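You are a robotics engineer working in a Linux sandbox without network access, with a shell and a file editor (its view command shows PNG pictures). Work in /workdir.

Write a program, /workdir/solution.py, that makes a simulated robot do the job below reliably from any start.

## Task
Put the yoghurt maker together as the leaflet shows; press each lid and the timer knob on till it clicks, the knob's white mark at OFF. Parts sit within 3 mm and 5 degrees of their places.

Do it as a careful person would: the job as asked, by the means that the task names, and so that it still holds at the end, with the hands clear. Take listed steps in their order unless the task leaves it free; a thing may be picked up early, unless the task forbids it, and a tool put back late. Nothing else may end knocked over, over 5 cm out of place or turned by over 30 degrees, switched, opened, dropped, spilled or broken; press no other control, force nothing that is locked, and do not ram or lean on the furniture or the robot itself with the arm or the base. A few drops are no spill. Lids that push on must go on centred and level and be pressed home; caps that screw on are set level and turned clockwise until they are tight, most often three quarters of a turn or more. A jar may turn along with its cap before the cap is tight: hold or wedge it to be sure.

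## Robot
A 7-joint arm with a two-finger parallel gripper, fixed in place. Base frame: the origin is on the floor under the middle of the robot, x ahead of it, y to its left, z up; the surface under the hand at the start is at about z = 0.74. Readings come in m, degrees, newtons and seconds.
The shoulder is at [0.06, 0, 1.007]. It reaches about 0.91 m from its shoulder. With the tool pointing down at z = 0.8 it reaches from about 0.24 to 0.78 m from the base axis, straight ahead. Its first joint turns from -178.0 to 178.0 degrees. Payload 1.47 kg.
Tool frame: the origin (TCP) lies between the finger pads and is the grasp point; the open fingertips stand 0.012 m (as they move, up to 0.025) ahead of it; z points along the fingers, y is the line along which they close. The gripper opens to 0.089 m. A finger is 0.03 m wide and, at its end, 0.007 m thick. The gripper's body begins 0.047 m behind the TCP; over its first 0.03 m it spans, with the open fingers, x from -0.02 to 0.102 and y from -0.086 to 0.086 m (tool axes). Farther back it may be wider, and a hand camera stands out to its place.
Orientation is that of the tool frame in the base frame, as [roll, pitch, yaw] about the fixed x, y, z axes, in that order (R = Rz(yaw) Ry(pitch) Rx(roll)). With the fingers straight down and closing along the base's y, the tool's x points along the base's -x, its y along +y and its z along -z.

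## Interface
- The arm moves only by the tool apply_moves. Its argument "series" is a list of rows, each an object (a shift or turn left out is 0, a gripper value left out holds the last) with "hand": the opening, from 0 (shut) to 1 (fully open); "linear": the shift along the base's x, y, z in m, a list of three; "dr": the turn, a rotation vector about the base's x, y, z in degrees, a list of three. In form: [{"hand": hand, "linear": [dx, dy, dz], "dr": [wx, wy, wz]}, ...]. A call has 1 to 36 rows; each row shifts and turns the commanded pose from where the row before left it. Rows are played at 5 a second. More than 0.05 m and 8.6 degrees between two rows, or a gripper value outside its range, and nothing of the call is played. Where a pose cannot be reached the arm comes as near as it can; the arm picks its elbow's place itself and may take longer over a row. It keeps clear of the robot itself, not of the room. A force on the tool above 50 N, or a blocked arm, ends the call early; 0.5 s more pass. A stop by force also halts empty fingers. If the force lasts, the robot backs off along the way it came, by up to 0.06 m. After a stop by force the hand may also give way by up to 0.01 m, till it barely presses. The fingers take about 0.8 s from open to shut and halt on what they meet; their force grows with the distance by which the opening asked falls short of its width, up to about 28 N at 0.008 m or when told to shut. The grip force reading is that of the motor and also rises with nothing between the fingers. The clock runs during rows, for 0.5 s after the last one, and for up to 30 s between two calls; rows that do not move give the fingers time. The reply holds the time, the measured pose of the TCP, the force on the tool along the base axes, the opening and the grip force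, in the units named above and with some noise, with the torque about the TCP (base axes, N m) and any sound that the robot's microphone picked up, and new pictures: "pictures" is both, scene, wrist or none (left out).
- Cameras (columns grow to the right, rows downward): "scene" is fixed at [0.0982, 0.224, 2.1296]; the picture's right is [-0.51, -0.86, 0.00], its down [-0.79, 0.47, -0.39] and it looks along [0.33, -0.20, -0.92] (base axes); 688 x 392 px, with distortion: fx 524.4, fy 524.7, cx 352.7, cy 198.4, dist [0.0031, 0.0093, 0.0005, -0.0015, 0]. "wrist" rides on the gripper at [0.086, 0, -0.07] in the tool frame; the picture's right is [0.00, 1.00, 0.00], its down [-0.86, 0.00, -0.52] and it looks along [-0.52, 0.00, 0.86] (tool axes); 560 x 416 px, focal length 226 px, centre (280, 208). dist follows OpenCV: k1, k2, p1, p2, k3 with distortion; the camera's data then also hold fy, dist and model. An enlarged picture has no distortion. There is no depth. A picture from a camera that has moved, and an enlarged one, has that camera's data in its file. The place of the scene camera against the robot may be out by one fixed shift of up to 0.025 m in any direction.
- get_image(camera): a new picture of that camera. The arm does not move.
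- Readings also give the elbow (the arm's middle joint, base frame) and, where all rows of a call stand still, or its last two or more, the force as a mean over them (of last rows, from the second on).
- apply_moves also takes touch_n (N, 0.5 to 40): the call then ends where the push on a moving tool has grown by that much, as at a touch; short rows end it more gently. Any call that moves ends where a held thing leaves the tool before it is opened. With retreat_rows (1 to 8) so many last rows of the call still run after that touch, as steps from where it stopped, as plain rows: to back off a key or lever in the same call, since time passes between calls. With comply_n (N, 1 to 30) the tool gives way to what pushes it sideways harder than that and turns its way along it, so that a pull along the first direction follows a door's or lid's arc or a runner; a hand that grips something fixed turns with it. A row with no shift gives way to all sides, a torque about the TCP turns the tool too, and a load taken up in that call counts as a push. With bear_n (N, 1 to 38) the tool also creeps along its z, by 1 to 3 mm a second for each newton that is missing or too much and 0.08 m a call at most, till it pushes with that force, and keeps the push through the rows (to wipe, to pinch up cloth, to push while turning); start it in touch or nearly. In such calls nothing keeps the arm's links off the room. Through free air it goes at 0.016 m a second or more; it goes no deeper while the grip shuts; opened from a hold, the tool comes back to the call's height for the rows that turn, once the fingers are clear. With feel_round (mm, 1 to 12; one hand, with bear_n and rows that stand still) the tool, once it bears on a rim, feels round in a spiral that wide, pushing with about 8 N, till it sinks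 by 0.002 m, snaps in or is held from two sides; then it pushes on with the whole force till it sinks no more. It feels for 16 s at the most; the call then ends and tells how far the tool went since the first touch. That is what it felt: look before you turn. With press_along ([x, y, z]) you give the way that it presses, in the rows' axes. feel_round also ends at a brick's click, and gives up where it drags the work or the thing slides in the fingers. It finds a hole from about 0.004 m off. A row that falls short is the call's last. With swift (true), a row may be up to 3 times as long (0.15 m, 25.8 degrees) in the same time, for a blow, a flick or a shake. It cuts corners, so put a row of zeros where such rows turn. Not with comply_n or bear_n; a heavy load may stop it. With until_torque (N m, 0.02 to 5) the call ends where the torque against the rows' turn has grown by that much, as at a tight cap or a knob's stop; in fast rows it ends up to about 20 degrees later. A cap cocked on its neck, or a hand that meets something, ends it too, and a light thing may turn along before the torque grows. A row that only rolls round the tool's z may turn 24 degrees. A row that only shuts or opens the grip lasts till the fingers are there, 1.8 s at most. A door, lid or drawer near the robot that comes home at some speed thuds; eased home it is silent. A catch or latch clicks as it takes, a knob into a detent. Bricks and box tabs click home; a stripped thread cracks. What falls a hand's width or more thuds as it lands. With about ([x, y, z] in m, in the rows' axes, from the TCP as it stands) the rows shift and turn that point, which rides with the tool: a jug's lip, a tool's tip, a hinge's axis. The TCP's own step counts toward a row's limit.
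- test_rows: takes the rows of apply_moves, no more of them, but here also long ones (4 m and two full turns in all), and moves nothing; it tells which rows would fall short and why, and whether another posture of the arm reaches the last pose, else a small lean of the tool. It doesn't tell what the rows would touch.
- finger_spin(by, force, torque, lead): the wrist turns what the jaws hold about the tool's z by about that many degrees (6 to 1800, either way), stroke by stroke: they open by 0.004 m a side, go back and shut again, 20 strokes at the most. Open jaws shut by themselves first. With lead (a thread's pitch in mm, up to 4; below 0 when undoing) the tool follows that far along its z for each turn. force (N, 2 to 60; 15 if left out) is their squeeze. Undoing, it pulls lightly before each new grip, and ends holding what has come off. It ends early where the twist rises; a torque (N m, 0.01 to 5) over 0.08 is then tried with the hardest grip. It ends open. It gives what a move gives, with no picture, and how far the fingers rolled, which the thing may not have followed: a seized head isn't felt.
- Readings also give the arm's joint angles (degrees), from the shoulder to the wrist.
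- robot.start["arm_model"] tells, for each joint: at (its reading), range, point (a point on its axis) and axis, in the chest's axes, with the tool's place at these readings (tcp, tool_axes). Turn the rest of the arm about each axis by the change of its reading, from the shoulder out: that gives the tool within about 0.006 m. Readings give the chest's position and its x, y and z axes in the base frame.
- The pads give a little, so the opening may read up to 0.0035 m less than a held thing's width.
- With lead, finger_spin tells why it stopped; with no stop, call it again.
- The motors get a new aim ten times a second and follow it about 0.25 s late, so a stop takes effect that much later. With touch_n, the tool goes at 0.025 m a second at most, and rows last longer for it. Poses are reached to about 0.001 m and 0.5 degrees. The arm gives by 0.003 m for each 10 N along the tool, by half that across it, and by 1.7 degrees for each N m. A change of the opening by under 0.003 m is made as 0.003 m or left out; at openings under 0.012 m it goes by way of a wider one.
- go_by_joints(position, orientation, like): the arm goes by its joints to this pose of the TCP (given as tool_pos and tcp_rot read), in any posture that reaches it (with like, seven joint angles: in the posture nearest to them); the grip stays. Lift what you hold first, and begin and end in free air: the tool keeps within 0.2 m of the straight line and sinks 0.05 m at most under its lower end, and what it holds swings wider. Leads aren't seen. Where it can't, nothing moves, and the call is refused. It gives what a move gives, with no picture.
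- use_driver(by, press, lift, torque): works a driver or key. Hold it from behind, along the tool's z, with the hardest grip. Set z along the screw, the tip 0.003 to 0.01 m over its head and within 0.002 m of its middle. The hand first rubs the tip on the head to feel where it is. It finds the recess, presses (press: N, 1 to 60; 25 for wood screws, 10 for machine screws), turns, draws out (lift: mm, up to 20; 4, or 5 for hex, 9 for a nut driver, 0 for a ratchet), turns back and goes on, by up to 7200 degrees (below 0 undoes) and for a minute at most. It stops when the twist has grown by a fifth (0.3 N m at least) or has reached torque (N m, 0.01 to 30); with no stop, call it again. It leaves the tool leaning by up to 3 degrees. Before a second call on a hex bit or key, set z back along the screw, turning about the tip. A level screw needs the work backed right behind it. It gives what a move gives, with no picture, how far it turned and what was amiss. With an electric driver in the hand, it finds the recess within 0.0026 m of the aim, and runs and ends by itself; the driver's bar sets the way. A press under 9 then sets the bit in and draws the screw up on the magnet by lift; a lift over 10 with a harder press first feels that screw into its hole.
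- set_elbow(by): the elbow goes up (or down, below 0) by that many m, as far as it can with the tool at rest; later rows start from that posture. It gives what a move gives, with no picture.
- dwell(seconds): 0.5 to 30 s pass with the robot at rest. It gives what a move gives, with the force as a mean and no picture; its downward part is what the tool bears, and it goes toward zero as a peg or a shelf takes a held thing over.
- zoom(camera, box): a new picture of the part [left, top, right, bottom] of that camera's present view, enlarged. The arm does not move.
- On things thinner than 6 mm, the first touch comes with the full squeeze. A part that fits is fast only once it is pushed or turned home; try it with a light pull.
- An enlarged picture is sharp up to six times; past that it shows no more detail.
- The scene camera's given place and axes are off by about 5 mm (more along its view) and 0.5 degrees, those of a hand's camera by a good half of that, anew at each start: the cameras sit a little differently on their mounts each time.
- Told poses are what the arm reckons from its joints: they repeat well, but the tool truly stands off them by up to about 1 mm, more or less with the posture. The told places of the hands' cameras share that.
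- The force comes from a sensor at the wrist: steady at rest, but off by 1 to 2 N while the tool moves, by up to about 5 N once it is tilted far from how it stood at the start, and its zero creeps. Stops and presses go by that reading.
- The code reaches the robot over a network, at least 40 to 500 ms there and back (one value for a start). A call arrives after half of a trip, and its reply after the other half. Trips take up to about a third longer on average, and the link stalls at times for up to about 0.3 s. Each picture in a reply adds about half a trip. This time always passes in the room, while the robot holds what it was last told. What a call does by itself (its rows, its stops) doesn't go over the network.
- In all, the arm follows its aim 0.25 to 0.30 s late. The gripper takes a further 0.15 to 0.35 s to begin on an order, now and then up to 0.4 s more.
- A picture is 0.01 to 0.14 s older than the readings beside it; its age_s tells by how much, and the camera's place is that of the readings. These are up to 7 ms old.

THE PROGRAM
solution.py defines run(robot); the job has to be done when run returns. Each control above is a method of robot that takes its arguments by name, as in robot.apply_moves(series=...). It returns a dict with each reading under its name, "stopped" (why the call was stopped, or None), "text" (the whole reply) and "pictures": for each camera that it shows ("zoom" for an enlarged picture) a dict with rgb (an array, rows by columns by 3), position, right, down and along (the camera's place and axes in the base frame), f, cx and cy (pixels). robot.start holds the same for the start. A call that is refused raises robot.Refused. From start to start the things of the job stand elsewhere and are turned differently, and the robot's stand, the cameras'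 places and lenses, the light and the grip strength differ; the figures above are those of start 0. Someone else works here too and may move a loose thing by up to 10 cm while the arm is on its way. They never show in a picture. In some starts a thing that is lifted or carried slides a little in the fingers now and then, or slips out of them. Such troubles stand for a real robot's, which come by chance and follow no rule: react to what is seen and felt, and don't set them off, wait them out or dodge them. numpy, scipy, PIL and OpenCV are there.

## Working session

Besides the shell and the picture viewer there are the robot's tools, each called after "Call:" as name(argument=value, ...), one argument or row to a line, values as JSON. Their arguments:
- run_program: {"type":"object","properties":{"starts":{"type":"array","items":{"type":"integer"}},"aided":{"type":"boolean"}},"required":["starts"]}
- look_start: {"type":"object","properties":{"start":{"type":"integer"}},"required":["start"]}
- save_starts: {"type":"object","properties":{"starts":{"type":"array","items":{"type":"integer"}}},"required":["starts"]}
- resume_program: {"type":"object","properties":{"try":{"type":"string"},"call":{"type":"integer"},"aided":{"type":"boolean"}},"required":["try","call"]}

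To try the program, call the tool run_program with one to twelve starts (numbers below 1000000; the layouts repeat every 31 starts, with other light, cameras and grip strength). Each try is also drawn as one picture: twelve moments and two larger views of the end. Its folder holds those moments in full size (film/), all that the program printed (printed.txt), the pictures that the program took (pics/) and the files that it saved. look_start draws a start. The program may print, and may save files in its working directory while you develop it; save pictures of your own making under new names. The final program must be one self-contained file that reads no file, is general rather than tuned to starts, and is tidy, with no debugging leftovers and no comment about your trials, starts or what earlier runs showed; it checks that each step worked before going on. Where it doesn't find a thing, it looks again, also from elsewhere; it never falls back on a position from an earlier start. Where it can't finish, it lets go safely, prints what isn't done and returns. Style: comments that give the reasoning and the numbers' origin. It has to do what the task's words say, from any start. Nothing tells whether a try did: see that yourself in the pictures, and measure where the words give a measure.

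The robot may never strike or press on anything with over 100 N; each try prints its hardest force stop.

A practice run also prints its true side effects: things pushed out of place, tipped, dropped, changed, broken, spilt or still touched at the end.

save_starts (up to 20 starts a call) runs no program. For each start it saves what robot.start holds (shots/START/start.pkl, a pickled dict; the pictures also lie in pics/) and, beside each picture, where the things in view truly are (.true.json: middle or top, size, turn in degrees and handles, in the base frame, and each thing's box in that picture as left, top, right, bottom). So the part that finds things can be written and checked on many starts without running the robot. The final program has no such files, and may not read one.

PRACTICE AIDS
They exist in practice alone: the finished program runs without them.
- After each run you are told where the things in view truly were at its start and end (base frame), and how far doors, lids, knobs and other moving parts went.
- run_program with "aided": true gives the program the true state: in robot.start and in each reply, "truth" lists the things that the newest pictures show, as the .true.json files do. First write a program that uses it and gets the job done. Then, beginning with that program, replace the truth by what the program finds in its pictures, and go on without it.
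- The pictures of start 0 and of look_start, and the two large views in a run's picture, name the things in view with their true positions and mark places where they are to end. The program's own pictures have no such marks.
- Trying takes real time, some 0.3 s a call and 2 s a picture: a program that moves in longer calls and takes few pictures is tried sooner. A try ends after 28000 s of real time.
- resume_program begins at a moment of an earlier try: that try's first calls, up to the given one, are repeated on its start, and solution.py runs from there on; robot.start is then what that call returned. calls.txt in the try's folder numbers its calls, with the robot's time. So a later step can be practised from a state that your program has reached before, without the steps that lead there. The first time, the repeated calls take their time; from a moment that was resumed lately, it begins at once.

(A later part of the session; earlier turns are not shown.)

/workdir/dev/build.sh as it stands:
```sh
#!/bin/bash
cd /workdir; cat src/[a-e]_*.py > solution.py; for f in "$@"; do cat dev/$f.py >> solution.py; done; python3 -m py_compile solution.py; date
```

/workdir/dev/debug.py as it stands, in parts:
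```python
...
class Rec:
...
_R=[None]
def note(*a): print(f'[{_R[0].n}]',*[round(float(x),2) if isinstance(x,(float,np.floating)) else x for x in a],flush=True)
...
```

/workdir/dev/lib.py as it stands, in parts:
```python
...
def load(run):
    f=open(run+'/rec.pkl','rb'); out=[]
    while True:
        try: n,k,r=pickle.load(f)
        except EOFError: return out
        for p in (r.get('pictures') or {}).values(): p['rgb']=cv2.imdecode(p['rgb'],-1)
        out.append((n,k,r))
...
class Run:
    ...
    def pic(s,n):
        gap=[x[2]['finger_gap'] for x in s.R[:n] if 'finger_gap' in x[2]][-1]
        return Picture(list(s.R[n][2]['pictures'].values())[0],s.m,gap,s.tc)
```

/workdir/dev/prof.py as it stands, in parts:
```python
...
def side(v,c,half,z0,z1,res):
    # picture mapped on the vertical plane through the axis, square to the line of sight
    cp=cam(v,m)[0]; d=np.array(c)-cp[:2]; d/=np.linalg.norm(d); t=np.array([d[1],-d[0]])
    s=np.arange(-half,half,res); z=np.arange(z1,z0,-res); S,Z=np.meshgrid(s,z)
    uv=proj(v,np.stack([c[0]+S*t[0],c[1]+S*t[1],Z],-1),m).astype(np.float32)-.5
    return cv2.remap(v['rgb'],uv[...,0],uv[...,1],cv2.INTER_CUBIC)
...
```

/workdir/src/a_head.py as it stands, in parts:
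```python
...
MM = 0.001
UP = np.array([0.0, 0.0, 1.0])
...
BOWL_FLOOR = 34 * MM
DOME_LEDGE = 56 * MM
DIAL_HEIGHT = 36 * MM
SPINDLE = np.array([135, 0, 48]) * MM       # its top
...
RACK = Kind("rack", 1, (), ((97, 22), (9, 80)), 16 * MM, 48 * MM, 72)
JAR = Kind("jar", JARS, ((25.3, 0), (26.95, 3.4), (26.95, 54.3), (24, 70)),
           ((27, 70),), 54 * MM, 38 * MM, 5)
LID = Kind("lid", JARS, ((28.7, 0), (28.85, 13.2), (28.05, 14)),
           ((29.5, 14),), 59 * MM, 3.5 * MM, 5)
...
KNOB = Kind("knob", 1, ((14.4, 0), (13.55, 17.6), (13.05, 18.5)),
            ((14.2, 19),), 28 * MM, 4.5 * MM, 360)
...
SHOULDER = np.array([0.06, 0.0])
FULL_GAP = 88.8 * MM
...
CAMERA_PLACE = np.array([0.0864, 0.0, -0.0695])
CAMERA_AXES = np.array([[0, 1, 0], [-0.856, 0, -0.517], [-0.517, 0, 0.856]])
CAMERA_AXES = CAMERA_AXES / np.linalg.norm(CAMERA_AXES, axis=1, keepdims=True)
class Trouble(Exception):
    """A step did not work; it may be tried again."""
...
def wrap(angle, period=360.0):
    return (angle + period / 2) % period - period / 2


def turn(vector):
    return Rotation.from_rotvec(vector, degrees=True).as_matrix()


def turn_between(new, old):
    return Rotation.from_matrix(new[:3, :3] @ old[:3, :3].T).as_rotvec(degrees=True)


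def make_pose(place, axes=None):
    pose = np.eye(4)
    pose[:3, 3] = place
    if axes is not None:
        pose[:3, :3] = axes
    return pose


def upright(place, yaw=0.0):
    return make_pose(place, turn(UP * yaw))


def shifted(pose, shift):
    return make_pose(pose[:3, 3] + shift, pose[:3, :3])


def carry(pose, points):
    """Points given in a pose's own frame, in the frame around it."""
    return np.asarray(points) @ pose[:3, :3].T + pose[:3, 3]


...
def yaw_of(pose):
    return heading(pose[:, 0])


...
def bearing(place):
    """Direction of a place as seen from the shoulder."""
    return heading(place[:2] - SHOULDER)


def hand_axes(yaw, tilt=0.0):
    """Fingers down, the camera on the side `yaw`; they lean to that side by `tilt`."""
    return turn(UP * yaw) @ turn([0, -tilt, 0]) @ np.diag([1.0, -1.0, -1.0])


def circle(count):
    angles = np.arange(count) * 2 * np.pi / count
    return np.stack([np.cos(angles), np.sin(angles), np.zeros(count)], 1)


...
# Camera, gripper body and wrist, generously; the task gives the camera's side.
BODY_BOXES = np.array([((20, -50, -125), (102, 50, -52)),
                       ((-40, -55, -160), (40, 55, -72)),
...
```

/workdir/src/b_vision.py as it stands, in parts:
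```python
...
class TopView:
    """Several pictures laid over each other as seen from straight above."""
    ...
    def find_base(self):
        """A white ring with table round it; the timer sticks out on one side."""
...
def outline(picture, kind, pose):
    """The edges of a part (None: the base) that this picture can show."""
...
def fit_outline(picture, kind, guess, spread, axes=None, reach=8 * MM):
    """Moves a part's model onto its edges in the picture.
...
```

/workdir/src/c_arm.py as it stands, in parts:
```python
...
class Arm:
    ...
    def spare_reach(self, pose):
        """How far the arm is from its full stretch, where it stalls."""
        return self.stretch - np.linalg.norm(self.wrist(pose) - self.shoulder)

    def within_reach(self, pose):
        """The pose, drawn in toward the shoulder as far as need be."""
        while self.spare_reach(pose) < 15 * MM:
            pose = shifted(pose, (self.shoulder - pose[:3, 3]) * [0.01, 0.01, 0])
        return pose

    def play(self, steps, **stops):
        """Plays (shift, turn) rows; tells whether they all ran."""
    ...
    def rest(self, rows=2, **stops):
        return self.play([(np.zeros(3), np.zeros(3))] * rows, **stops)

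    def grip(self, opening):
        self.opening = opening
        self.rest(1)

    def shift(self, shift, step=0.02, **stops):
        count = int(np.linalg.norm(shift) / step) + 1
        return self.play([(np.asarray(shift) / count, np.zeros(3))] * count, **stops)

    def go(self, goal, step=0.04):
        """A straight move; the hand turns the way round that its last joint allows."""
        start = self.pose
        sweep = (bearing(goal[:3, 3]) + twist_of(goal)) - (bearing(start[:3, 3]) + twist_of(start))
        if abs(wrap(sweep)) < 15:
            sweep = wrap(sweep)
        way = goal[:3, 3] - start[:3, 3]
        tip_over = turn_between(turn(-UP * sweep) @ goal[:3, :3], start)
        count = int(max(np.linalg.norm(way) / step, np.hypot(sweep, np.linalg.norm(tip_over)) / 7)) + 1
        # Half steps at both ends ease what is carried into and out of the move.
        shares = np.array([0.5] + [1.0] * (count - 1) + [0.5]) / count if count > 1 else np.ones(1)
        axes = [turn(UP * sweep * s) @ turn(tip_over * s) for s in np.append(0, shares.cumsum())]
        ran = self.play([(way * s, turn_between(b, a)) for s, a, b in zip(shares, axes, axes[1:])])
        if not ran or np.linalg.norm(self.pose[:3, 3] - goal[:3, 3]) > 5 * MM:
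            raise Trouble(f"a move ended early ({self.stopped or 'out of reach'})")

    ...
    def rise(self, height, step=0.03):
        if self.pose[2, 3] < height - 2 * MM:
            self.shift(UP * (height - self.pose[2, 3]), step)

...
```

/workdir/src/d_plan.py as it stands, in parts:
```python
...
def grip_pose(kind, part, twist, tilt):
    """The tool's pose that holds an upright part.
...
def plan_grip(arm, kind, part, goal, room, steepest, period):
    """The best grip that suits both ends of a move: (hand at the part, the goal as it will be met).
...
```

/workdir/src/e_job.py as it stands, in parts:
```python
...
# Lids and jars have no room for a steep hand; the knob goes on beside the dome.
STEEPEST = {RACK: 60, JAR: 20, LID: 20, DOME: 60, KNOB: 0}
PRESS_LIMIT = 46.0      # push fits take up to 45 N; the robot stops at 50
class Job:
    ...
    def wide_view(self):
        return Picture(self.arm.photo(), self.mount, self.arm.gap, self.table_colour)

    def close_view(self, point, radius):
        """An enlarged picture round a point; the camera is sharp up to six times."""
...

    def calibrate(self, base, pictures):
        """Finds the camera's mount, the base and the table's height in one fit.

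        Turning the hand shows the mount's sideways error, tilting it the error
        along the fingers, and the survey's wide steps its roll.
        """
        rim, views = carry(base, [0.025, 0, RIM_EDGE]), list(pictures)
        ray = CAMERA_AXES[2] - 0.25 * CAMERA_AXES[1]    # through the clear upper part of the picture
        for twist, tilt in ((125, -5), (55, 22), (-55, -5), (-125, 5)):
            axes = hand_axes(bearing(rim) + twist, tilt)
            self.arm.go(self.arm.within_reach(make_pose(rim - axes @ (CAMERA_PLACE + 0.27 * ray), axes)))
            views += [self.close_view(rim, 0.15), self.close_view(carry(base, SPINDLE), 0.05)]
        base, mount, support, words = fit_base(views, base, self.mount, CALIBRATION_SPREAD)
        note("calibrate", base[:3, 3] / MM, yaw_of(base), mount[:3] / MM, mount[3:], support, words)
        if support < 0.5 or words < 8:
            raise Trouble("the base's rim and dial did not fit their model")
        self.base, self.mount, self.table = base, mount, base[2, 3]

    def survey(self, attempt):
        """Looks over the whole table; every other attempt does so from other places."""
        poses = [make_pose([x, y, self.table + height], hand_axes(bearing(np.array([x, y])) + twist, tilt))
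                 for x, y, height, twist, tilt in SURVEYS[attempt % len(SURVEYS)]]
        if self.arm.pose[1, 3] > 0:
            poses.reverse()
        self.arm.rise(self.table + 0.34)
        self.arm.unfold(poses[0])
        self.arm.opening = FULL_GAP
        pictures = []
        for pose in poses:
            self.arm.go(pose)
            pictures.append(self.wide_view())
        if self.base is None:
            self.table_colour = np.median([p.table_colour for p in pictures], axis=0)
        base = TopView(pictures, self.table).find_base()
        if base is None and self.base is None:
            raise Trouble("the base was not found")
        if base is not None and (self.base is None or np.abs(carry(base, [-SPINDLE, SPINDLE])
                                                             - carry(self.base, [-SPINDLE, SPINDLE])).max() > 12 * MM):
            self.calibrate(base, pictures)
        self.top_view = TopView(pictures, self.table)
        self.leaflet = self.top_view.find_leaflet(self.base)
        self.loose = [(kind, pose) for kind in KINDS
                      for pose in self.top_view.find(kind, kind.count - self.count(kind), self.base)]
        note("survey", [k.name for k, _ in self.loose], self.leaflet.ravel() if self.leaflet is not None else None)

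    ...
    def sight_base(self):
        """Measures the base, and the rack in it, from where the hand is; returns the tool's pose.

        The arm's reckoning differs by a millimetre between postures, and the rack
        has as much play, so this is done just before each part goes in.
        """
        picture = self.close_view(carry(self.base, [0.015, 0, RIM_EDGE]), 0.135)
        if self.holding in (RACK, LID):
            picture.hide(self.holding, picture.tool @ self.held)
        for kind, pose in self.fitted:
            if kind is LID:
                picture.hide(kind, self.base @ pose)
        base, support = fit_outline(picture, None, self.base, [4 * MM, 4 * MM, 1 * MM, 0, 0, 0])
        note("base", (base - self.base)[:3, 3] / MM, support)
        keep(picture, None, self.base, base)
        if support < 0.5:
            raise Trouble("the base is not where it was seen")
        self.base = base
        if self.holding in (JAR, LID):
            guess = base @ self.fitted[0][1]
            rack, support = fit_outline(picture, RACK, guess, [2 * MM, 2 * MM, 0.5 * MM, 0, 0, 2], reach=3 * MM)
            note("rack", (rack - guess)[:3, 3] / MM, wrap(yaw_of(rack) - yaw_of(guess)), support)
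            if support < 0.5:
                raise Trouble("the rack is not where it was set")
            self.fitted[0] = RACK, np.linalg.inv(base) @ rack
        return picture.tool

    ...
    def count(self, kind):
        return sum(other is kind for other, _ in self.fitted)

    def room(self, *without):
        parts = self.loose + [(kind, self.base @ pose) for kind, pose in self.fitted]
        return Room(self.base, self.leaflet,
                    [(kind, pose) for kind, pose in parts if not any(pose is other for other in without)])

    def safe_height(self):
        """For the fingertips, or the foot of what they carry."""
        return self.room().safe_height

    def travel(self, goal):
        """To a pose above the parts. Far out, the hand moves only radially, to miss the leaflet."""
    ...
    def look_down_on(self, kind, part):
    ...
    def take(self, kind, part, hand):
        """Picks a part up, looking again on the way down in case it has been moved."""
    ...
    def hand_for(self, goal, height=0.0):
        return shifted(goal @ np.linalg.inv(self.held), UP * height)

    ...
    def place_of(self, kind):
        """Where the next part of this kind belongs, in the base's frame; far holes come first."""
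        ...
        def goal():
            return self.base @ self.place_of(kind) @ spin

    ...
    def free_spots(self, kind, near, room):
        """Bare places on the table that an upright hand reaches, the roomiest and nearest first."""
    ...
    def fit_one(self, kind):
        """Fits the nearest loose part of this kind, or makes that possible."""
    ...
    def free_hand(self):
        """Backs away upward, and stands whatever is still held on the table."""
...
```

```bash
cd /workdir/runs && cat /workdir/dev/lib.py /workdir/dev/show.py /workdir/dev/mont.py; sed -n '/\[411\] locate/,/\[483\]/p' 010_start9/out.txt; sed -n '/\[393\] locate/,/\[467\]/p' 010_start1/out.txt
```

```text
import json,glob,pickle,time,sys
for f in ('a_head','b_vision'): exec(compile(open(f'/workdir/src/{f}.py').read(),f,'exec'))
np.set_printoptions(precision=2,suppress=True,linewidth=200)
def raw(f):
    f=f.replace('.png','').replace('.json','')
    d=json.load(open(f+'.json')); d={k:(np.array(v) if isinstance(v,list) else v) for k,v in d.items()}
    d['rgb']=cv2.imread(f+'.png')[:,:,::-1].copy(); return d
NAME={'rack':'rack','jar':'jar','lid':'lid','cover':'dome','knob':'knob','base':'base','leaflet':'leaflet'}
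def truth(T):
    out={}
    for t in T:
        n=NAME.get(t['name'].split()[-1]); c=np.array(t['centre'],float); c[2]=t['foot_top_z'][0]
        if n=='base': a=np.radians(t['yaw']-90); c[:2]-=0.0272*np.array([np.cos(a),np.sin(a)])
        out.setdefault(n,[]).append(upright(c,t['yaw']-90))
    return out
def overlay(pic,kind,pose):
    im=pic.rgb.astype(np.uint8).copy(); pts,_=outline(pic,kind,pose)
    for p in pic.project(carry(pose,pts)): cv2.circle(im,(int(p[0]),int(p[1])),1,(255,0,0),-1)
    return im
MS=np.array([3*MM]*3+[0.4]*3)
def load(run):
    f=open(run+'/rec.pkl','rb'); out=[]
    while True:
        try: n,k,r=pickle.load(f)
        except EOFError: return out
        for p in (r.get('pictures') or {}).values(): p['rgb']=cv2.imdecode(p['rgb'],-1)
        out.append((n,k,r))
def alltruth(R):
    T={}
    for n,k,r in R:
        for name,ps in truth(r.get('truth') or []).items():
            for p in ps:
                L=T.setdefault(name,[])
                if all(apart(p,q)>0.01 for q in L): L.append(p)
    return T
KN={k.name:k for k in KINDS}; KN[None]=None
class Run:
    def __init__(s,run):
        s.d=glob.glob(f'runs/{run}*')[0]; s.R=load(s.d); s.base,s.m,s.tc=pickle.load(open(s.d+'/cal.pkl','rb')); s.K={}
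        f=open(s.d+'/keep.pkl','rb')
        while True:
            try: k=pickle.load(f); s.K[k[-1]]=k
            except EOFError: break
    def pic(s,n):
        gap=[x[2]['finger_gap'] for x in s.R[:n] if 'finger_gap' in x[2]][-1]
        return Picture(list(s.R[n][2]['pictures'].values())[0],s.m,gap,s.tc)
# usage: show.py run cols n1 n2 ... ; overlays kept fits (guess blue, fit red)
exec(open('dev/lib.py').read())
run=sys.argv[1]; R=load(glob.glob(f'runs/{run}*')[0]); d=glob.glob(f'runs/{run}*')[0]
base,m,tc=pickle.load(open(d+'/cal.pkl','rb')); K={}
f=open(d+'/keep.pkl','rb')
while True:
    try: k=pickle.load(f); K[k[-1]]=k
    except EOFError: break
KN={k.name:k for k in KINDS}; KN[None]=None
ims=[]
for n in map(int,sys.argv[3:]):
    r=R[n][2]; gap=[x[2]['finger_gap'] for x in R[:n] if 'finger_gap' in x[2]][-1]
    p=Picture(list(r['pictures'].values())[0],m,gap,tc); im=p.rgb.astype(np.uint8).copy()
    if n in K:
        for pose,col in ((K[n][3],(0,0,255)),(K[n][4],(255,0,0))):
            pts,_=outline(p,KN[K[n][2]],pose)
            for q in p.project(carry(pose,pts))[::2]: cv2.circle(im,(int(q[0]),int(q[1])),1,col,-1)
    cv2.putText(im,str(n),(3,14),0,.5,(255,0,0),1); ims.append(im)
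c=int(sys.argv[2]); ims+=[ims[0]*0]*(-len(ims)%c)
M=np.vstack([np.hstack(ims[i:i+c]) for i in range(0,len(ims),c)])[:,:,::-1]
if M.shape[1]>1400: M=cv2.resize(M,None,fx=1400/M.shape[1],fy=1400/M.shape[1],interpolation=cv2.INTER_AREA)
cv2.imwrite('v/a.png',M)
import sys,cv2,numpy as np
# usage: mont.py out cols scale files...   (prefix r: rotates by 180)
out=sys.argv[1]; cols=int(sys.argv[2]); sc=float(sys.argv[3]); ims=[]
for f in sys.argv[4:]:
    rot=f.startswith('r:'); f=f[2:] if rot else f
    im=cv2.imread(f)
    if rot: im=im[::-1,::-1].copy()
    im=cv2.resize(im,None,fx=sc,fy=sc,interpolation=cv2.INTER_AREA if sc<1 else cv2.INTER_CUBIC)
    cv2.putText(im,f.split('/')[-1],(3,12),0,0.4,(0,0,255),1); ims.append(im)
h=max(i.shape[0] for i in ims); w=max(i.shape[1] for i in ims)
rows=(len(ims)+cols-1)//cols; M=np.zeros((rows*h,cols*w,3),np.uint8)
for k,i in enumerate(ims): M[k//cols*h:k//cols*h+i.shape[0],k%cols*w:k%cols*w+i.shape[1]]=i
cv2.imwrite(out,M)
[411] locate dome [ 0.71 -0.32  0.  ] 1.0
[411] PLAN dome [0.69 0.26] 5.0 0.0
[414] locate dome [-0.5  -0.06  0.  ] 1.0
[417] locate dome [-0.14  0.02  0.  ] 1.0
[419] locate dome [ 0.04 -0.39  0.  ] 0.99
[419] held [-0.32  0.46  0.25]
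[421] hold dome [0.44 0.   0.02] [0.  0.3 0. ] 1.0 31.5
[421]   truth [ 1.63 -0.27  0.48] 0
[423] hold dome [-0.66  0.    2.45] [ 0.   -0.19 -0.  ] 0.96 31.2
[423]   TRUTH OFF [0.94 0.03 3.24] 0
[424] base [-0.4   0.21 -0.01] 1.0
[427] hold dome [-1.72  0.03  2.44] [ 0.  -0.9  0. ] 0.86 31.2
[427]   TRUTH OFF [ 1.   -0.12  3.49] 0
[429] touch [0. 0. 0.] [1.45 0.54 7.49] [-0.1 -0.3 -2.2]
[432] touch [1.3 0.  0. ] [2.35 0.84 9.49] [ 0.  -0.5 -2.5]
[435] touch [0.  1.3 0. ] [1.45 1.94 8.19] [ 0.1 -0.4 -2.2]
[439] touch [-1.3  0.   0. ] [0.05 0.96 4.69] [-0.6 -0.5 -1.6]
[443] touch [-0.  -1.3  0. ] [ 0.65 -0.26  4.49] [ 0.  -0.3 -1.4]
[446] touch [2.6 0.  0. ] [2.18 0.64 9.2 ] [-3.  -0.8 -0.4]
[449] touch [1.62 2.03 0.  ] [ 3.25  2.84 12.19] [-0.3 -0.1 -2.4]
[452] touch [-0.58  2.53  0.  ] [0.14 1.51 7.7 ] [-0.2 -2.1 -2.5]
[456] touch [-2.34  1.13  0.  ] [-0.65  1.34  4.39] [-0.2 -0.6 -1.7]
[459] touch [-2.34 -1.13  0.  ] [-0.48 -0.56  4.99] [ 0.8 -0.3 -2.3]
[462] touch [-0.58 -2.53  0.  ] [-0.4  -0.47  4.6 ] [ 0.1  0.8 -1.5]
[465] touch [ 1.62 -2.03  0.  ] [ 1.5  -0.77  8.8 ] [-1.5  1.2 -0.9]
TROUBLE the dome won't go in
[467] hold dome [-1.63 -0.02  2.13] [ 0.   -1.03  0.  ] 0.99 31.2
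[467]   TRUTH OFF [ 1.37 -0.44  3.4 ] 0
[469] hold dome [ 0.05 -0.01  2.39] [0.   0.21 0.  ] 1.0 31.2
[469]   TRUTH OFF [ 1.24 -0.48  3.12] 0
[483] survey ['dome', 'knob'] [ 0.85 -0.19  0.82  0.06]
[393] locate lid [2.35 0.44 0.  ] 0.92
[393] PLAN lid [0.69 0.38] 15.0 19.96
[396] locate lid [-0.23 -0.53  0.  ] 0.98
[399] locate lid [0.29 0.41 0.  ] 0.92
[401] locate lid [ 0.22 -0.09  0.  ] 0.93
[401] held [-0.1  0.2  0.3]
[403] hold lid [-0.03  0.04  0.04] [0.   0.22 0.  ] 0.97 58.8
[403]   truth [0.58 0.8  0.36] 0
[406] hold lid [ 0.17  0.06 -0.17] [ 0.    0.79 -0.  ] 0.83 58.8
[406]   truth [ 1.02 -0.87  0.31] 0
[407] base [ 0.52  0.24 -0.93] 0.9
[407] rack [-0.76 -0.49 -0.47] -0.09 0.97
[410] hold lid [ 0.16  0.04 -0.17] [0.   0.77 0.  ] 0.85 58.8
[410]   truth [ 1.57 -1.15 -0.14] 0
[411] base [-0.05  0.15  0.02] 0.92
[411] rack [ 0.06 -0.06 -0.1 ] 0.02 0.94
[414] touch [0. 0. 0.] [1.39 0.44 0.89] [ 0.  -0.3  0.8]
[415] hold lid [-0.09  0.04  0.04] [0.   0.34 0.  ] 0.89 58.8
[415]   TRUTH OFF [ 1.91 -0.57  0.66] 0
[420] tips 0 [ 0.54 -0.68 -0.23]
[421] press [ 0.34 -0.48 -0.33] [-0.6 -0.7  3.9] 0
[422] press [ 0.64 -0.58 -0.43] [-1.   0.1  6.6] 0
[423] press [ 0.74 -0.68 -0.53] [-1.8 -0.7  9.2] 0
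[424] press [ 0.84 -0.78 -0.73] [-2.2  0.5 12.3] 0
[425] press [ 0.34 -0.48 -1.63] [-2.5 -0.1 13.4] 1
TROUBLE a move ended early (out of reach)
TROUBLE a move ended early (out of reach)
[465] survey ['dome', 'knob'] [ 0.83 -0.24  0.83  0.18]
[467] locate dome [ 0.97 -0.23 -0.  ] 1.0
```

```bash
cd /workdir && sed -n '/\[32\] hold/,/\[57\]/p' runs/010_start1/out.txt; sed -n '572,580p' runs/010_start9/log.txt | cut -c1-330; python3 dev/show.py 010_start1 2 38 39 && cp v/a.png v/b.png; python3 dev/show.py 010_start9 2 587 573 && cp v/a.png v/c.png;  python3 dev/show.py 010_start0 2 129 102 && python3 dev/mont.py v/a.png 1 0.8 v/b.png v/c.png v/a.png
```

```text
[32] hold rack [-0.25  0.04  0.11] [ 0.    0.13 -0.02] 1.0 15.6
[32]   TRUTH OFF [ 1.66 -0.37  1.66] 0
[35] hold rack [-0.38  0.01  0.25] [ 0.    0.43 -0.02] 1.0 15.6
[35]   TRUTH OFF [1.58 1.25 1.45] 0
[38] hold rack [-0.16 -0.07  0.11] [-0.    0.53  0.11] 1.0 15.6
[38]   TRUTH OFF [1.21 0.93 1.9 ] 0
[39] base [0. 0. 0.] 0.0
TROUBLE the base is not where it was seen
[41] hold rack [-0.36 -0.02  0.25] [ 0.    0.41 -0.02] 1.0 15.6
[41]   TRUTH OFF [1.12 1.4  2.09] 0
[43] hold rack [-0.24 -0.15  0.27] [ 0.    0.19 -0.01] 1.0 15.6
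[43]   TRUTH OFF [0.29 1.27 2.68] 0
[57] survey ['rack', 'jar', 'jar', 'jar', 'jar', 'jar', 'lid', 'lid', 'lid', 'lid', 'lid', 'dome', 'knob'] [ 0.83 -0.23  0.83  0.17]
572 apply {'n': 4, 'd': [-84.0, -84.4, -0.3], 'h': 18.0} t=957.1 p=[0.2975, -0.2329, 0.9392] F=[-0.6, 0.1, -1.1] gap=0.0281 q=[-8, -30, -33, 146, -19, 62, 16] 
573 zoom
574 apply {'n': 1, 'd': [0.4, 0.3, -0.1], 'h': 18.0} t=958.8 p=[0.2984, -0.2323, 0.9391] F=[-0.2, 0.2, -0.8] gap=0.0281 q=[-8, -30, -33, 146, -18, 62, 16] 
575 apply {'touch_n': 5, 'n': 29, 'd': [0.0, 0.0, -143.8], 'h': 18.0} t=962.9 p=[0.2983, -0.2329, 0.8579] F=[-0.4, -0.1, -0.4] gap=0.0179 q=[-7, -21, -38, 153, -18, 45, 14] heard: thud / stopped in row 17: the held thing left the tool; the commanded pose is now the measured one
576 apply {'n': 1, 'd': [0.0, 0.0, 0.0], 'h': 25.9} t=964.4 p=[0.2981, -0.2327, 0.8578] F=[-0.5, 0.2, -0.2] gap=0.0258 q=[-7, -21, -38, 153, -18, 45, 14] mean force: [-0.45, -0.05, -0.3]
577 apply {'n': 5, 'd': [0.0, 0.0, 81.6], 'h': 25.9} t=966.3 p=[0.298, -0.2323, 0.9397] F=[-0.4, -0.2, -0.6] gap=0.0258 q=[-9, -30, -32, 146, -18, 62, 16] 
578 apply {'n': 5, 'd': [0.0, 0.0, 140.9], 'h': 25.9} t=968.1 p=[0.2983, -0.2329, 1.0805] F=[-0.4, -0.7, -1.0] gap=0.0258 q=[-7, -33, -27, 124, -14, 86, 15] 
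579 go_by {'position': [0.47, -0.32, 1.1206007939146696], 'orientation': [180.0, -21.999999999999993, -37.97160376105041], 'like': [-37.9716037610504, 10.0, 0.0, 100.0, 0.0, 80.0, -0.0]} t=969.7 p=[0.4707, -0.3196, 1.1201] F=[0.1, 0.1, -0.9] gap=0.0258 q=[-36, -9, -2, 109, 0, 58, 0] 
580 apply {'n': 1, 'd': [-0.7, -0.4, 0.5], 'h': 88.8} t=971.4 p=[0.4696, -0.3201, 1.121] F=[0.3, -0.4, -0.5] gap=0.0889 q=[-36, -9, -2, 109, 0, 58, 0] 
```

View /workdir/v/a.png

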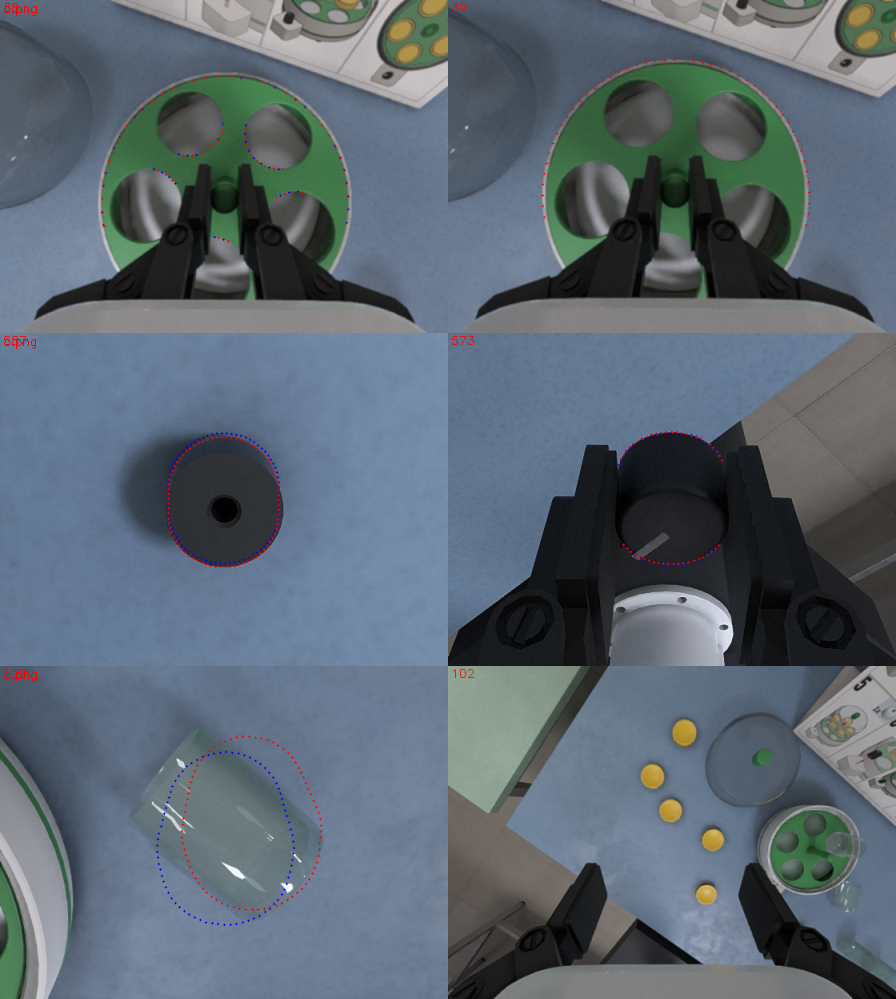

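```bash
cd /workdir && cat > dev/t3.py <<'E'
exec(open('dev/lib.py').read())
r=Run('010_start0')
for t in r.R[129][2]['truth']:
    if 'jar' in t['name']: print(t)
r=Run('010_start9')
for t in r.R[587][2]['truth']: print(t)
print(r.R[0][2]['arm_model'])
for run in ('010_start1','010_start2','010_start9'):
    r=Run(run); idx=[i for i,x in enumerate(r.R) if x[0]=='get_image']
    groups=[]
    for i in idx:
        if groups and i-groups[-1][-1]==2: groups[-1].append(i)
        else: groups.append([i])
    for g in groups:
        if len(g)<3: continue
        b=TopView([r.pic(i) for i in g],r.base[2,3]).find_base()
        print(run,g[0],None if b is None else ((b-r.base)[:2,3]/MM,round(wrap(yaw_of(b)-yaw_of(r.base)),1)))
    print('base',r.base[:3,3],yaw_of(r.base))
    for t in r.R[-1][2]['truth']: 
        if 'lid' not in t['name'] and 'jar' not in t['name']: print('   ',t['name'],t['centre'],t['yaw'],t['foot_top_z'])
E
python3 dev/t3.py
```

```text
{'name': 'green jar rack', 'centre': [0.631, 0.02, 0.814], 'size': [0.194, 0.194, 0.08], 'yaw': -162.0, 'tilt': 0, 'foot_top_z': [0.774, 0.854]}
{'name': 'glass yoghurt jar', 'centre': [0.682, -0.017, 0.809], 'size': [0.054, 0.054, 0.07], 'yaw': 1.0, 'tilt': 0, 'foot_top_z': [0.774, 0.844]}
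{'name': 'glass yoghurt jar', 'centre': [0.607, -0.164, 0.767], 'size': [0.054, 0.054, 0.07], 'yaw': -58.0, 'tilt': 90, 'foot_top_z': [0.737, 0.797]}
{'name': 'glass yoghurt jar', 'centre': [0.682, 0.057, 0.809], 'size': [0.054, 0.054, 0.07], 'yaw': -140.0, 'tilt': 0, 'foot_top_z': [0.774, 0.844]}
{'name': 'glass yoghurt jar', 'centre': [0.509, -0.405, 0.775], 'size': [0.054, 0.054, 0.07], 'yaw': 99.0, 'tilt': 0, 'foot_top_z': [0.74, 0.81]}
{'name': 'glass yoghurt jar', 'centre': [0.666, -0.487, 0.775], 'size': [0.054, 0.054, 0.07], 'yaw': 176.0, 'tilt': 0, 'foot_top_z': [0.74, 0.81]}
{'name': 'yellow jar lid', 'centre': [0.374, 0.125, 0.747], 'size': [0.059, 0.059, 0.014], 'yaw': 45.0, 'tilt': 0, 'foot_top_z': [0.74, 0.754]}
{'name': 'yellow jar lid', 'centre': [0.504, 0.21, 0.747], 'size': [0.059, 0.059, 0.014], 'yaw': 30.0, 'tilt': 0, 'foot_top_z': [0.74, 0.754]}
{'name': 'yellow jar lid', 'centre': [0.495, 0.345, 0.747], 'size': [0.059, 0.059, 0.014], 'yaw': 16.0, 'tilt': 0, 'foot_top_z': [0.74, 0.754]}
{'name': 'yellow jar lid', 'centre': [0.534, 0.434, 0.747], 'size': [0.059, 0.059, 0.014], 'yaw': -77.0, 'tilt': 0, 'foot_top_z': [0.74, 0.754]}
{'name': 'yellow jar lid', 'centre': [0.663, 0.434, 0.747], 'size': [0.059, 0.059, 0.014], 'yaw': 20.0, 'tilt': 0, 'foot_top_z': [0.74, 0.754]}
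{'name': 'yoghurt maker base', 'centre': [0.656, 0.028, 0.773], 'size': [0.219, 0.277, 0.066], 'yaw': -87.0, 'tilt': 0, 'foot_top_z': [0.74, 0.806]}
{'name': 'green jar rack', 'centre': [0.684, 0.029, 0.814], 'size': [0.194, 0.194, 0.08], 'yaw': -88.0, 'tilt': 0, 'foot_top_z': [0.774, 0.854]}
{'name': 'glass yoghurt jar', 'centre': [0.734, 0.068, 0.809], 'size': [0.054, 0.054, 0.07], 'yaw': 52.0, 'tilt': 0, 'foot_top_z': [0.774, 0.844]}
{'name': 'glass yoghurt jar', 'centre': [0.737, -0.007, 0.809], 'size': [0.054, 0.054, 0.07], 'yaw': -39.0, 'tilt': 0, 'foot_top_z': [0.774, 0.844]}
{'name': 'glass yoghurt jar', 'centre': [0.667, -0.032, 0.809], 'size': [0.054, 0.054, 0.07], 'yaw': 94.0, 'tilt': 0, 'foot_top_z': [0.774, 0.844]}
{'name': 'glass yoghurt jar', 'centre': [0.662, 0.088, 0.809], 'size': [0.054, 0.054, 0.07], 'yaw': -140.0, 'tilt': 0, 'foot_top_z': [0.774, 0.844]}
{'name': 'glass yoghurt jar', 'centre': [0.621, 0.025, 0.809], 'size': [0.054, 0.054, 0.07], 'yaw': 28.0, 'tilt': 0, 'foot_top_z': [0.774, 0.844]}
{'name': 'clear dome cover', 'centre': [0.684, 0.028, 0.847], 'size': [0.207, 0.207, 0.098], 'yaw': -115.0, 'tilt': 0, 'foot_top_z': [0.798, 0.896]}
{'name': 'yellow jar lid', 'centre': [0.737, -0.007, 0.84], 'size': [0.059, 0.059, 0.014], 'yaw': 77.0, 'tilt': 0, 'foot_top_z': [0.833, 0.847]}
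{'name': 'yellow jar lid', 'centre': [0.734, 0.068, 0.84], 'size': [0.059, 0.059, 0.014], 'yaw': -172.0, 'tilt': 0, 'foot_top_z': [0.833, 0.847]}
{'name': 'yellow jar lid', 'centre': [0.667, -0.032, 0.84], 'size': [0.059, 0.059, 0.014], 'yaw': 43.0, 'tilt': 0, 'foot_top_z': [0.833, 0.847]}
{'name': 'yellow jar lid', 'centre': [0.662, 0.088, 0.84], 'size': [0.059, 0.059, 0.014], 'yaw': 110.0, 'tilt': 0, 'foot_top_z': [0.833, 0.847]}
{'name': 'yellow jar lid', 'centre': [0.621, 0.025, 0.84], 'size': [0.059, 0.059, 0.014], 'yaw': 136.0, 'tilt': 0, 'foot_top_z': [0.833, 0.847]}
{'name': 'black timer knob', 'centre': [0.298, -0.352, 0.749], 'size': [0.029, 0.028, 0.019], 'yaw': -91.0, 'tilt': 180, 'foot_top_z': [0.74, 0.759]}
{'at': [54.17, -17.03, -16.93, 115.47, -4.98, 80.86, -141.26], 'range': [[-175.0, 175.0], [-116.0, 118.0], [-175.0, 175.0], [-3.0, 181.0], [-175.0, 175.0], [-95.0, 178.0], [-175.0, 175.0]], 'point': [[0.06, 0.0, 0.0], [0.06, 0.0, 0.0], [0.0098, -0.0696, 0.2802], [0.0503, -0.0396, 0.2949], [0.3278, 0.1744, 0.3169], [0.3278, 0.1744, 0.3169], [0.3872, 0.222, 0.2199]], 'axis': [[0.0, 0.0, 1.0], [-0.8107, 0.5854, 0.0], [-0.1714, -0.2374, 0.9562], [-0.6126, 0.7858, 0.0853], [0.7703, 0.6177, -0.1583], [-0.6256, 0.7801, -0.0005], [0.0007, 0.0, -1.0]], 'slides': [False, False, False, False, False, False, False], 'tcp': [0.3873, 0.222, 0.0701], 'tool_axes': [[-1.0, 0.0003, -0.0007], [0.0003, 1.0, 0.0], [0.0007, 0.0, -1.0]]}
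010_start1 3 (array([-2.14, -1.06]), np.float64(0.4))
010_start1 53 (array([-1.66, -0.16]), np.float64(0.4))
010_start1 85 (array([-3.93, -1.02]), np.float64(0.4))
010_start1 201 (array([-4.31, -0.79]), np.float64(0.4))
010_start1 234 (array([-4.31, -0.79]), np.float64(0.4))
010_start1 431 (array([233.69, 149.61]), np.float64(56.9))
010_start1 444 (array([234.06, 149.15]), np.float64(56.9))
010_start1 457 (array([-2.67, -0.3 ]), np.float64(0.4))
010_start1 493 (array([236.22, 151.78]), np.float64(58.4))
010_start1 506 (array([235.53, 150.61]), np.float64(58.9))
010_start1 519 (array([-1.31, -1.39]), np.float64(-0.6))
base [ 0.66 -0.05  0.74] -167.41781390577668
    yoghurt maker base [0.632, -0.058, 0.773] -77.0 [0.74, 0.806]
    clear dome cover [0.659, -0.053, 0.847] -119.0 [0.798, 0.896]
    black timer knob [0.527, -0.082, 0.786] -78.0 [0.777, 0.796]
    leaflet [0.929, -0.03, 0.873] -90.0 [0.74, 1.005]
010_start2 3 (array([-0.4 ,  0.38]), np.float64(0.1))
010_start2 47 (array([-1.57, -0.12]), np.float64(0.1))
010_start2 137 (array([-1.9 , -1.12]), np.float64(0.1))
010_start2 217 (array([-1.9 , -1.12]), np.float64(0.1))
010_start2 457 (array([254.7 ,  95.28]), np.float64(72.6))
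010_start2 470 (array([249.15,  96.62]), np.float64(75.1))
010_start2 483 (array([-1.9 , -1.12]), np.float64(0.1))
010_start2 519 (array([252.22,  96.65]), np.float64(74.1))
010_start2 532 (array([ 254.87, -147.76]), np.float64(-68.9))
010_start2 545 (array([-1.57, -0.12]), np.float64(0.6))
base [0.63 0.03 0.74] 177.9496018317331
    yoghurt maker base [0.601, 0.03, 0.773] -92.0 [0.74, 0.806]
    clear dome cover [0.63, 0.03, 0.847] -24.0 [0.798, 0.896]
    black timer knob [0.494, 0.034, 0.786] -94.0 [0.777, 0.796]
010_start9 4 (array([-1.25,  0.76]), np.float64(0.8))
010_start9 48 None
010_start9 203 None
010_start9 405 None
010_start9 479 None
010_start9 499 (array([-1.61, -0.47]), np.float64(0.3))
010_start9 535 None
010_start9 581 None
010_start9 592 (array([1.77, 2.15]), np.float64(1.3))
010_start9 607 (array([1.39, 2.53]), np.float64(1.3))
010_start9 622 None
010_start9 633 None
base [0.68 0.03 0.74] -177.25039590977505
    yoghurt maker base [0.656, 0.028, 0.773] -87.0 [0.74, 0.806]
    clear dome cover [0.684, 0.028, 0.847] -115.0 [0.798, 0.896]
    black timer knob [0.298, -0.352, 0.749] -91.0 [0.74, 0.759]
```

```bash
cd /workdir && python3 - <<'E'
import re
def sub(f,a,b,n=1):
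    s=open(f).read(); assert s.count(a)>=1,(f,a); open(f,'w').write(s.replace(a,b) if n==0 else s.replace(a,b,n))
sub('src/a_head.py','DOME_LEDGE = 56','DOME_LEDGE = 58')
sub('src/a_head.py','(102, 50, -52)','(102, 50, -47)')
# path within reach
sub('src/c_arm.py','''    def within_reach(self, pose):
        """The pose, drawn in toward the shoulder as far as need be."""
        while self.spare_reach(pose) < 15 * MM:
            pose = shifted(pose, (self.shoulder - pose[:3, 3]) * [0.01, 0.01, 0])
''','''    def within_reach(self, pose, spare=15 * MM):
        """The pose, drawn in toward the shoulder as far as need be."""
        while self.spare_reach(pose) < spare:
            pose = shifted(pose, (self.shoulder - pose[:3, 3]) * [0.003, 0.003, 0])
''')
sub('src/c_arm.py','''        axes = [turn(UP * sweep * s) @ turn(tip_over * s) for s in np.append(0, shares.cumsum())]
        ran = self.play([(way * s, turn_between(b, a)) for s, a, b in zip(shares, axes, axes[1:])])
''','''        spare = min(self.spare_reach(start), self.spare_reach(goal), 15 * MM) - MM
        poses = [self.within_reach(make_pose(start[:3, 3] + way * s,
                                             turn(UP * sweep * s) @ turn(tip_over * s) @ start[:3, :3]), spare)
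                 for s in np.append(0, shares.cumsum())]
        ran = self.play([((b - a)[:3, 3], turn_between(b, a)) for a, b in zip(poses, poses[1:])])
''')
sub('src/e_job.py','''        base = TopView(pictures, self.table).find_base()
        if base is None and self.base is None:
            raise Trouble("the base was not found")
        if base is not None and (self.base is None or np.abs(carry(base, [-SPINDLE, SPINDLE])
                                                             - carry(self.base, [-SPINDLE, SPINDLE])).max() > 12 * MM):
            self.calibrate(base, pictures)
''','''        if self.base is None:
            base = TopView(pictures, self.table).find_base()
            if base is None:
                raise Trouble("the base was not found")
            self.calibrate(base, pictures)
''')
sub('src/e_job.py','''    def calibrate(self, base, pictures):''','''    def views_round(self, point, radius):
        """Three enlarged pictures of a point: from its one side, from beyond it, from its other side."""
        outward, pictures = turn(UP * bearing(point))[:, 0], []
        self.arm.opening = FULL_GAP
        for roll, least in ((-25, 15), (0, -5), (25, 15)):
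            for tilt in range(least, 61, 5):
                pose = aimed_at(point, turn(outward * roll) @ hand_axes(bearing(point), tilt), 0.3)
                if self.arm.spare_reach(pose) > 15 * MM:
                    break
            self.arm.go(pose)
            pictures.append(self.close_view(point, radius))
        return pictures

    def calibrate(self, base, pictures):''')
sub('src/e_job.py','''        ray = CAMERA_AXES[2] - 0.25 * CAMERA_AXES[1]    # through the clear upper part of the picture
''','')
sub('src/e_job.py','''            axes = hand_axes(bearing(rim) + twist, tilt)
            self.arm.go(self.arm.within_reach(make_pose(rim - axes @ (CAMERA_PLACE + 0.27 * ray), axes)))
''','''            self.arm.go(self.arm.within_reach(aimed_at(rim, hand_axes(bearing(rim) + twist, tilt), 0.27)))
''')
sub('src/a_head.py','''def circle(count):''','''def aimed_at(point, axes, distance):
    """The tool's pose that shows a point in the clear upper part of the hand camera's picture."""
    return make_pose(point - axes @ (CAMERA_PLACE + distance * (CAMERA_AXES[2] - 0.25 * CAMERA_AXES[1])), axes)


def circle(count):''')
sub('src/e_job.py','''        base, support = fit_outline(picture, None''','''        if self.holding is RACK and len(outline(picture, None, self.base)[0]) < 30:
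            return picture.tool
        base, support = fit_outline(picture, None''')
sub('src/e_job.py','KNOB: 0}','KNOB: 40}')
E
cat > dev/x_drop.py <<'E'
def tr(names):
    for t in _R[0].truth:
        if any(n in t['name'] for n in names): note('   T',t['name'][:12],t['centre'],t['yaw'],t['tilt'])
def run(robot):
    import sys
    sys.stdout=open('out.txt','w')
    robot=Rec(robot); _R[:]=[robot,open('keep.pkl','wb')]; j=Job(robot)
    seed=int(abs(robot.start['tool_pos'][0])*1e4); rng=np.random.default_rng(seed)
    lids=robot.start['tool_pos'][1]>0
    def views(tag):
        j.views_round(carry(j.base,UP*0.07),0.16); note('VIEWS',tag,[(k.name,(p[:3,3]*1000).round(1).tolist()) for k,p in j.fitted][-1:])
        _pk.dump((_R[0].n,tag,j.base,[(k.name,p) for k,p in j.fitted]),vf); vf.flush()
    vf=open('views.pkl','wb')
    def normal(kind,n):
        for _ in range(n+3):
            if j.count(kind)>=n: return
            try: j.fit_one(kind)
            except Trouble as e:
                note('TROUBLE',e); j.free_hand(); views('natural'); tr([kind.name]); j.survey(0)
    def drop(kind):
        part=min([p for k,p in j.loose if k is kind],key=lambda p:np.linalg.norm(p[:2,3]-SHOULDER))
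        part[:]=j.look_down_on(kind,part); goal=j.base@j.place_of(kind)
        plan=plan_grip(j.arm,kind,part,goal,j.room(part),20,5)
        if not plan: return False
        j.take(kind,part,plan[0])
        off=(part[:3,3]-goal[:3,3])*[1,1,0]; off*=rng.choice([0.002,0.005,0.02,0.04,0.07,0.1])/np.linalg.norm(off)
        j.travel(shifted(j.hand_for(plan[1],j.safe_height()-goal[2,3]),off))
        j.arm.opening=FULL_GAP; j.arm.shift(-off/np.linalg.norm(off)*0.01*(np.linalg.norm(off)>0.01)+UP*1e-4); j.holding=None; j.arm.rest(3); j.arm.rise(1.0)
        note('DROP',kind.name,off*1000,goal[:3,3]); views('drop '+kind.name); tr(['glass'] if kind is JAR else ['lid']); return True
    try:
        j.survey(0); normal(RACK,1); j.survey(0)
        normal(JAR,5 if lids else int(rng.integers(0,3)))
        if lids: j.survey(0); normal(LID,int(rng.integers(0,3)))
        views('ref')
        for _ in range(3):
            try:
                if not drop(LID if lids else JAR): break
            except Trouble as e:
                note('TROUBLE',e); j.free_hand(); views('natural'); tr(['glass','lid']); j.survey(0)
        if lids:
            # a lid and the knob thrown on the table, for pictures of their undersides
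            for kind in (LID,KNOB):
                ps=[p for k,p in j.loose if k is kind]
                if not ps: continue
                part=min(ps,key=lambda p:np.linalg.norm(p[:2,3]-SHOULDER)); part[:]=j.look_down_on(kind,part)
                j.take(kind,part,grip_pose(kind,part,0,15)); spot=j.free_spots(kind,np.array(upright([0.55,-0.3,0.74])),j.room())[0]
                j.travel(make_pose(spot+UP*0.16,hand_axes(bearing(spot),20)))
                j.arm.play([(np.zeros(3),turn(UP*bearing(spot))@[0,-6,0])]*10)
                j.arm.play([(np.zeros(3),j.arm.pose[:3,2]*20)]*8)
                j.arm.grip(FULL_GAP); j.holding=None; j.arm.rest(3)
                j.arm.play([(np.zeros(3),-j.arm.pose[:3,2]*20)]*8); j.arm.go(make_pose(spot+UP*0.3,hand_axes(bearing(spot),10))); j.wide_view(); tr([kind.name])
                T=[t for t in _R[0].truth if kind.name in t['name']]; t=min(T,key=lambda t:np.linalg.norm(np.array(t['centre'])-spot))
                j.views_round(np.array(t['centre']),0.06); note('TABLEVIEWS',t)
    finally:
        _pk.dump((j.base,j.mount,j.table_colour),open('cal.pkl','wb')); sys.stdout.flush()
E
python3 - <<'E'
import pickle
for s in range(16):
    d=pickle.load(open(f'/workdir/shots/{s}/start.pkl','rb')); print(s,d['tool_pos'][1]>0,end='; ')
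E
dev/build.sh debug x_drop
```

```text
0 False; 1 True; 2 True; 3 True; 4 True; 5 False; 6 True; 7 True; 8 False; 9 True; 10 True; 11 False; 12 False; 13 False; 14 False; 15 True; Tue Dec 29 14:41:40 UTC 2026
```

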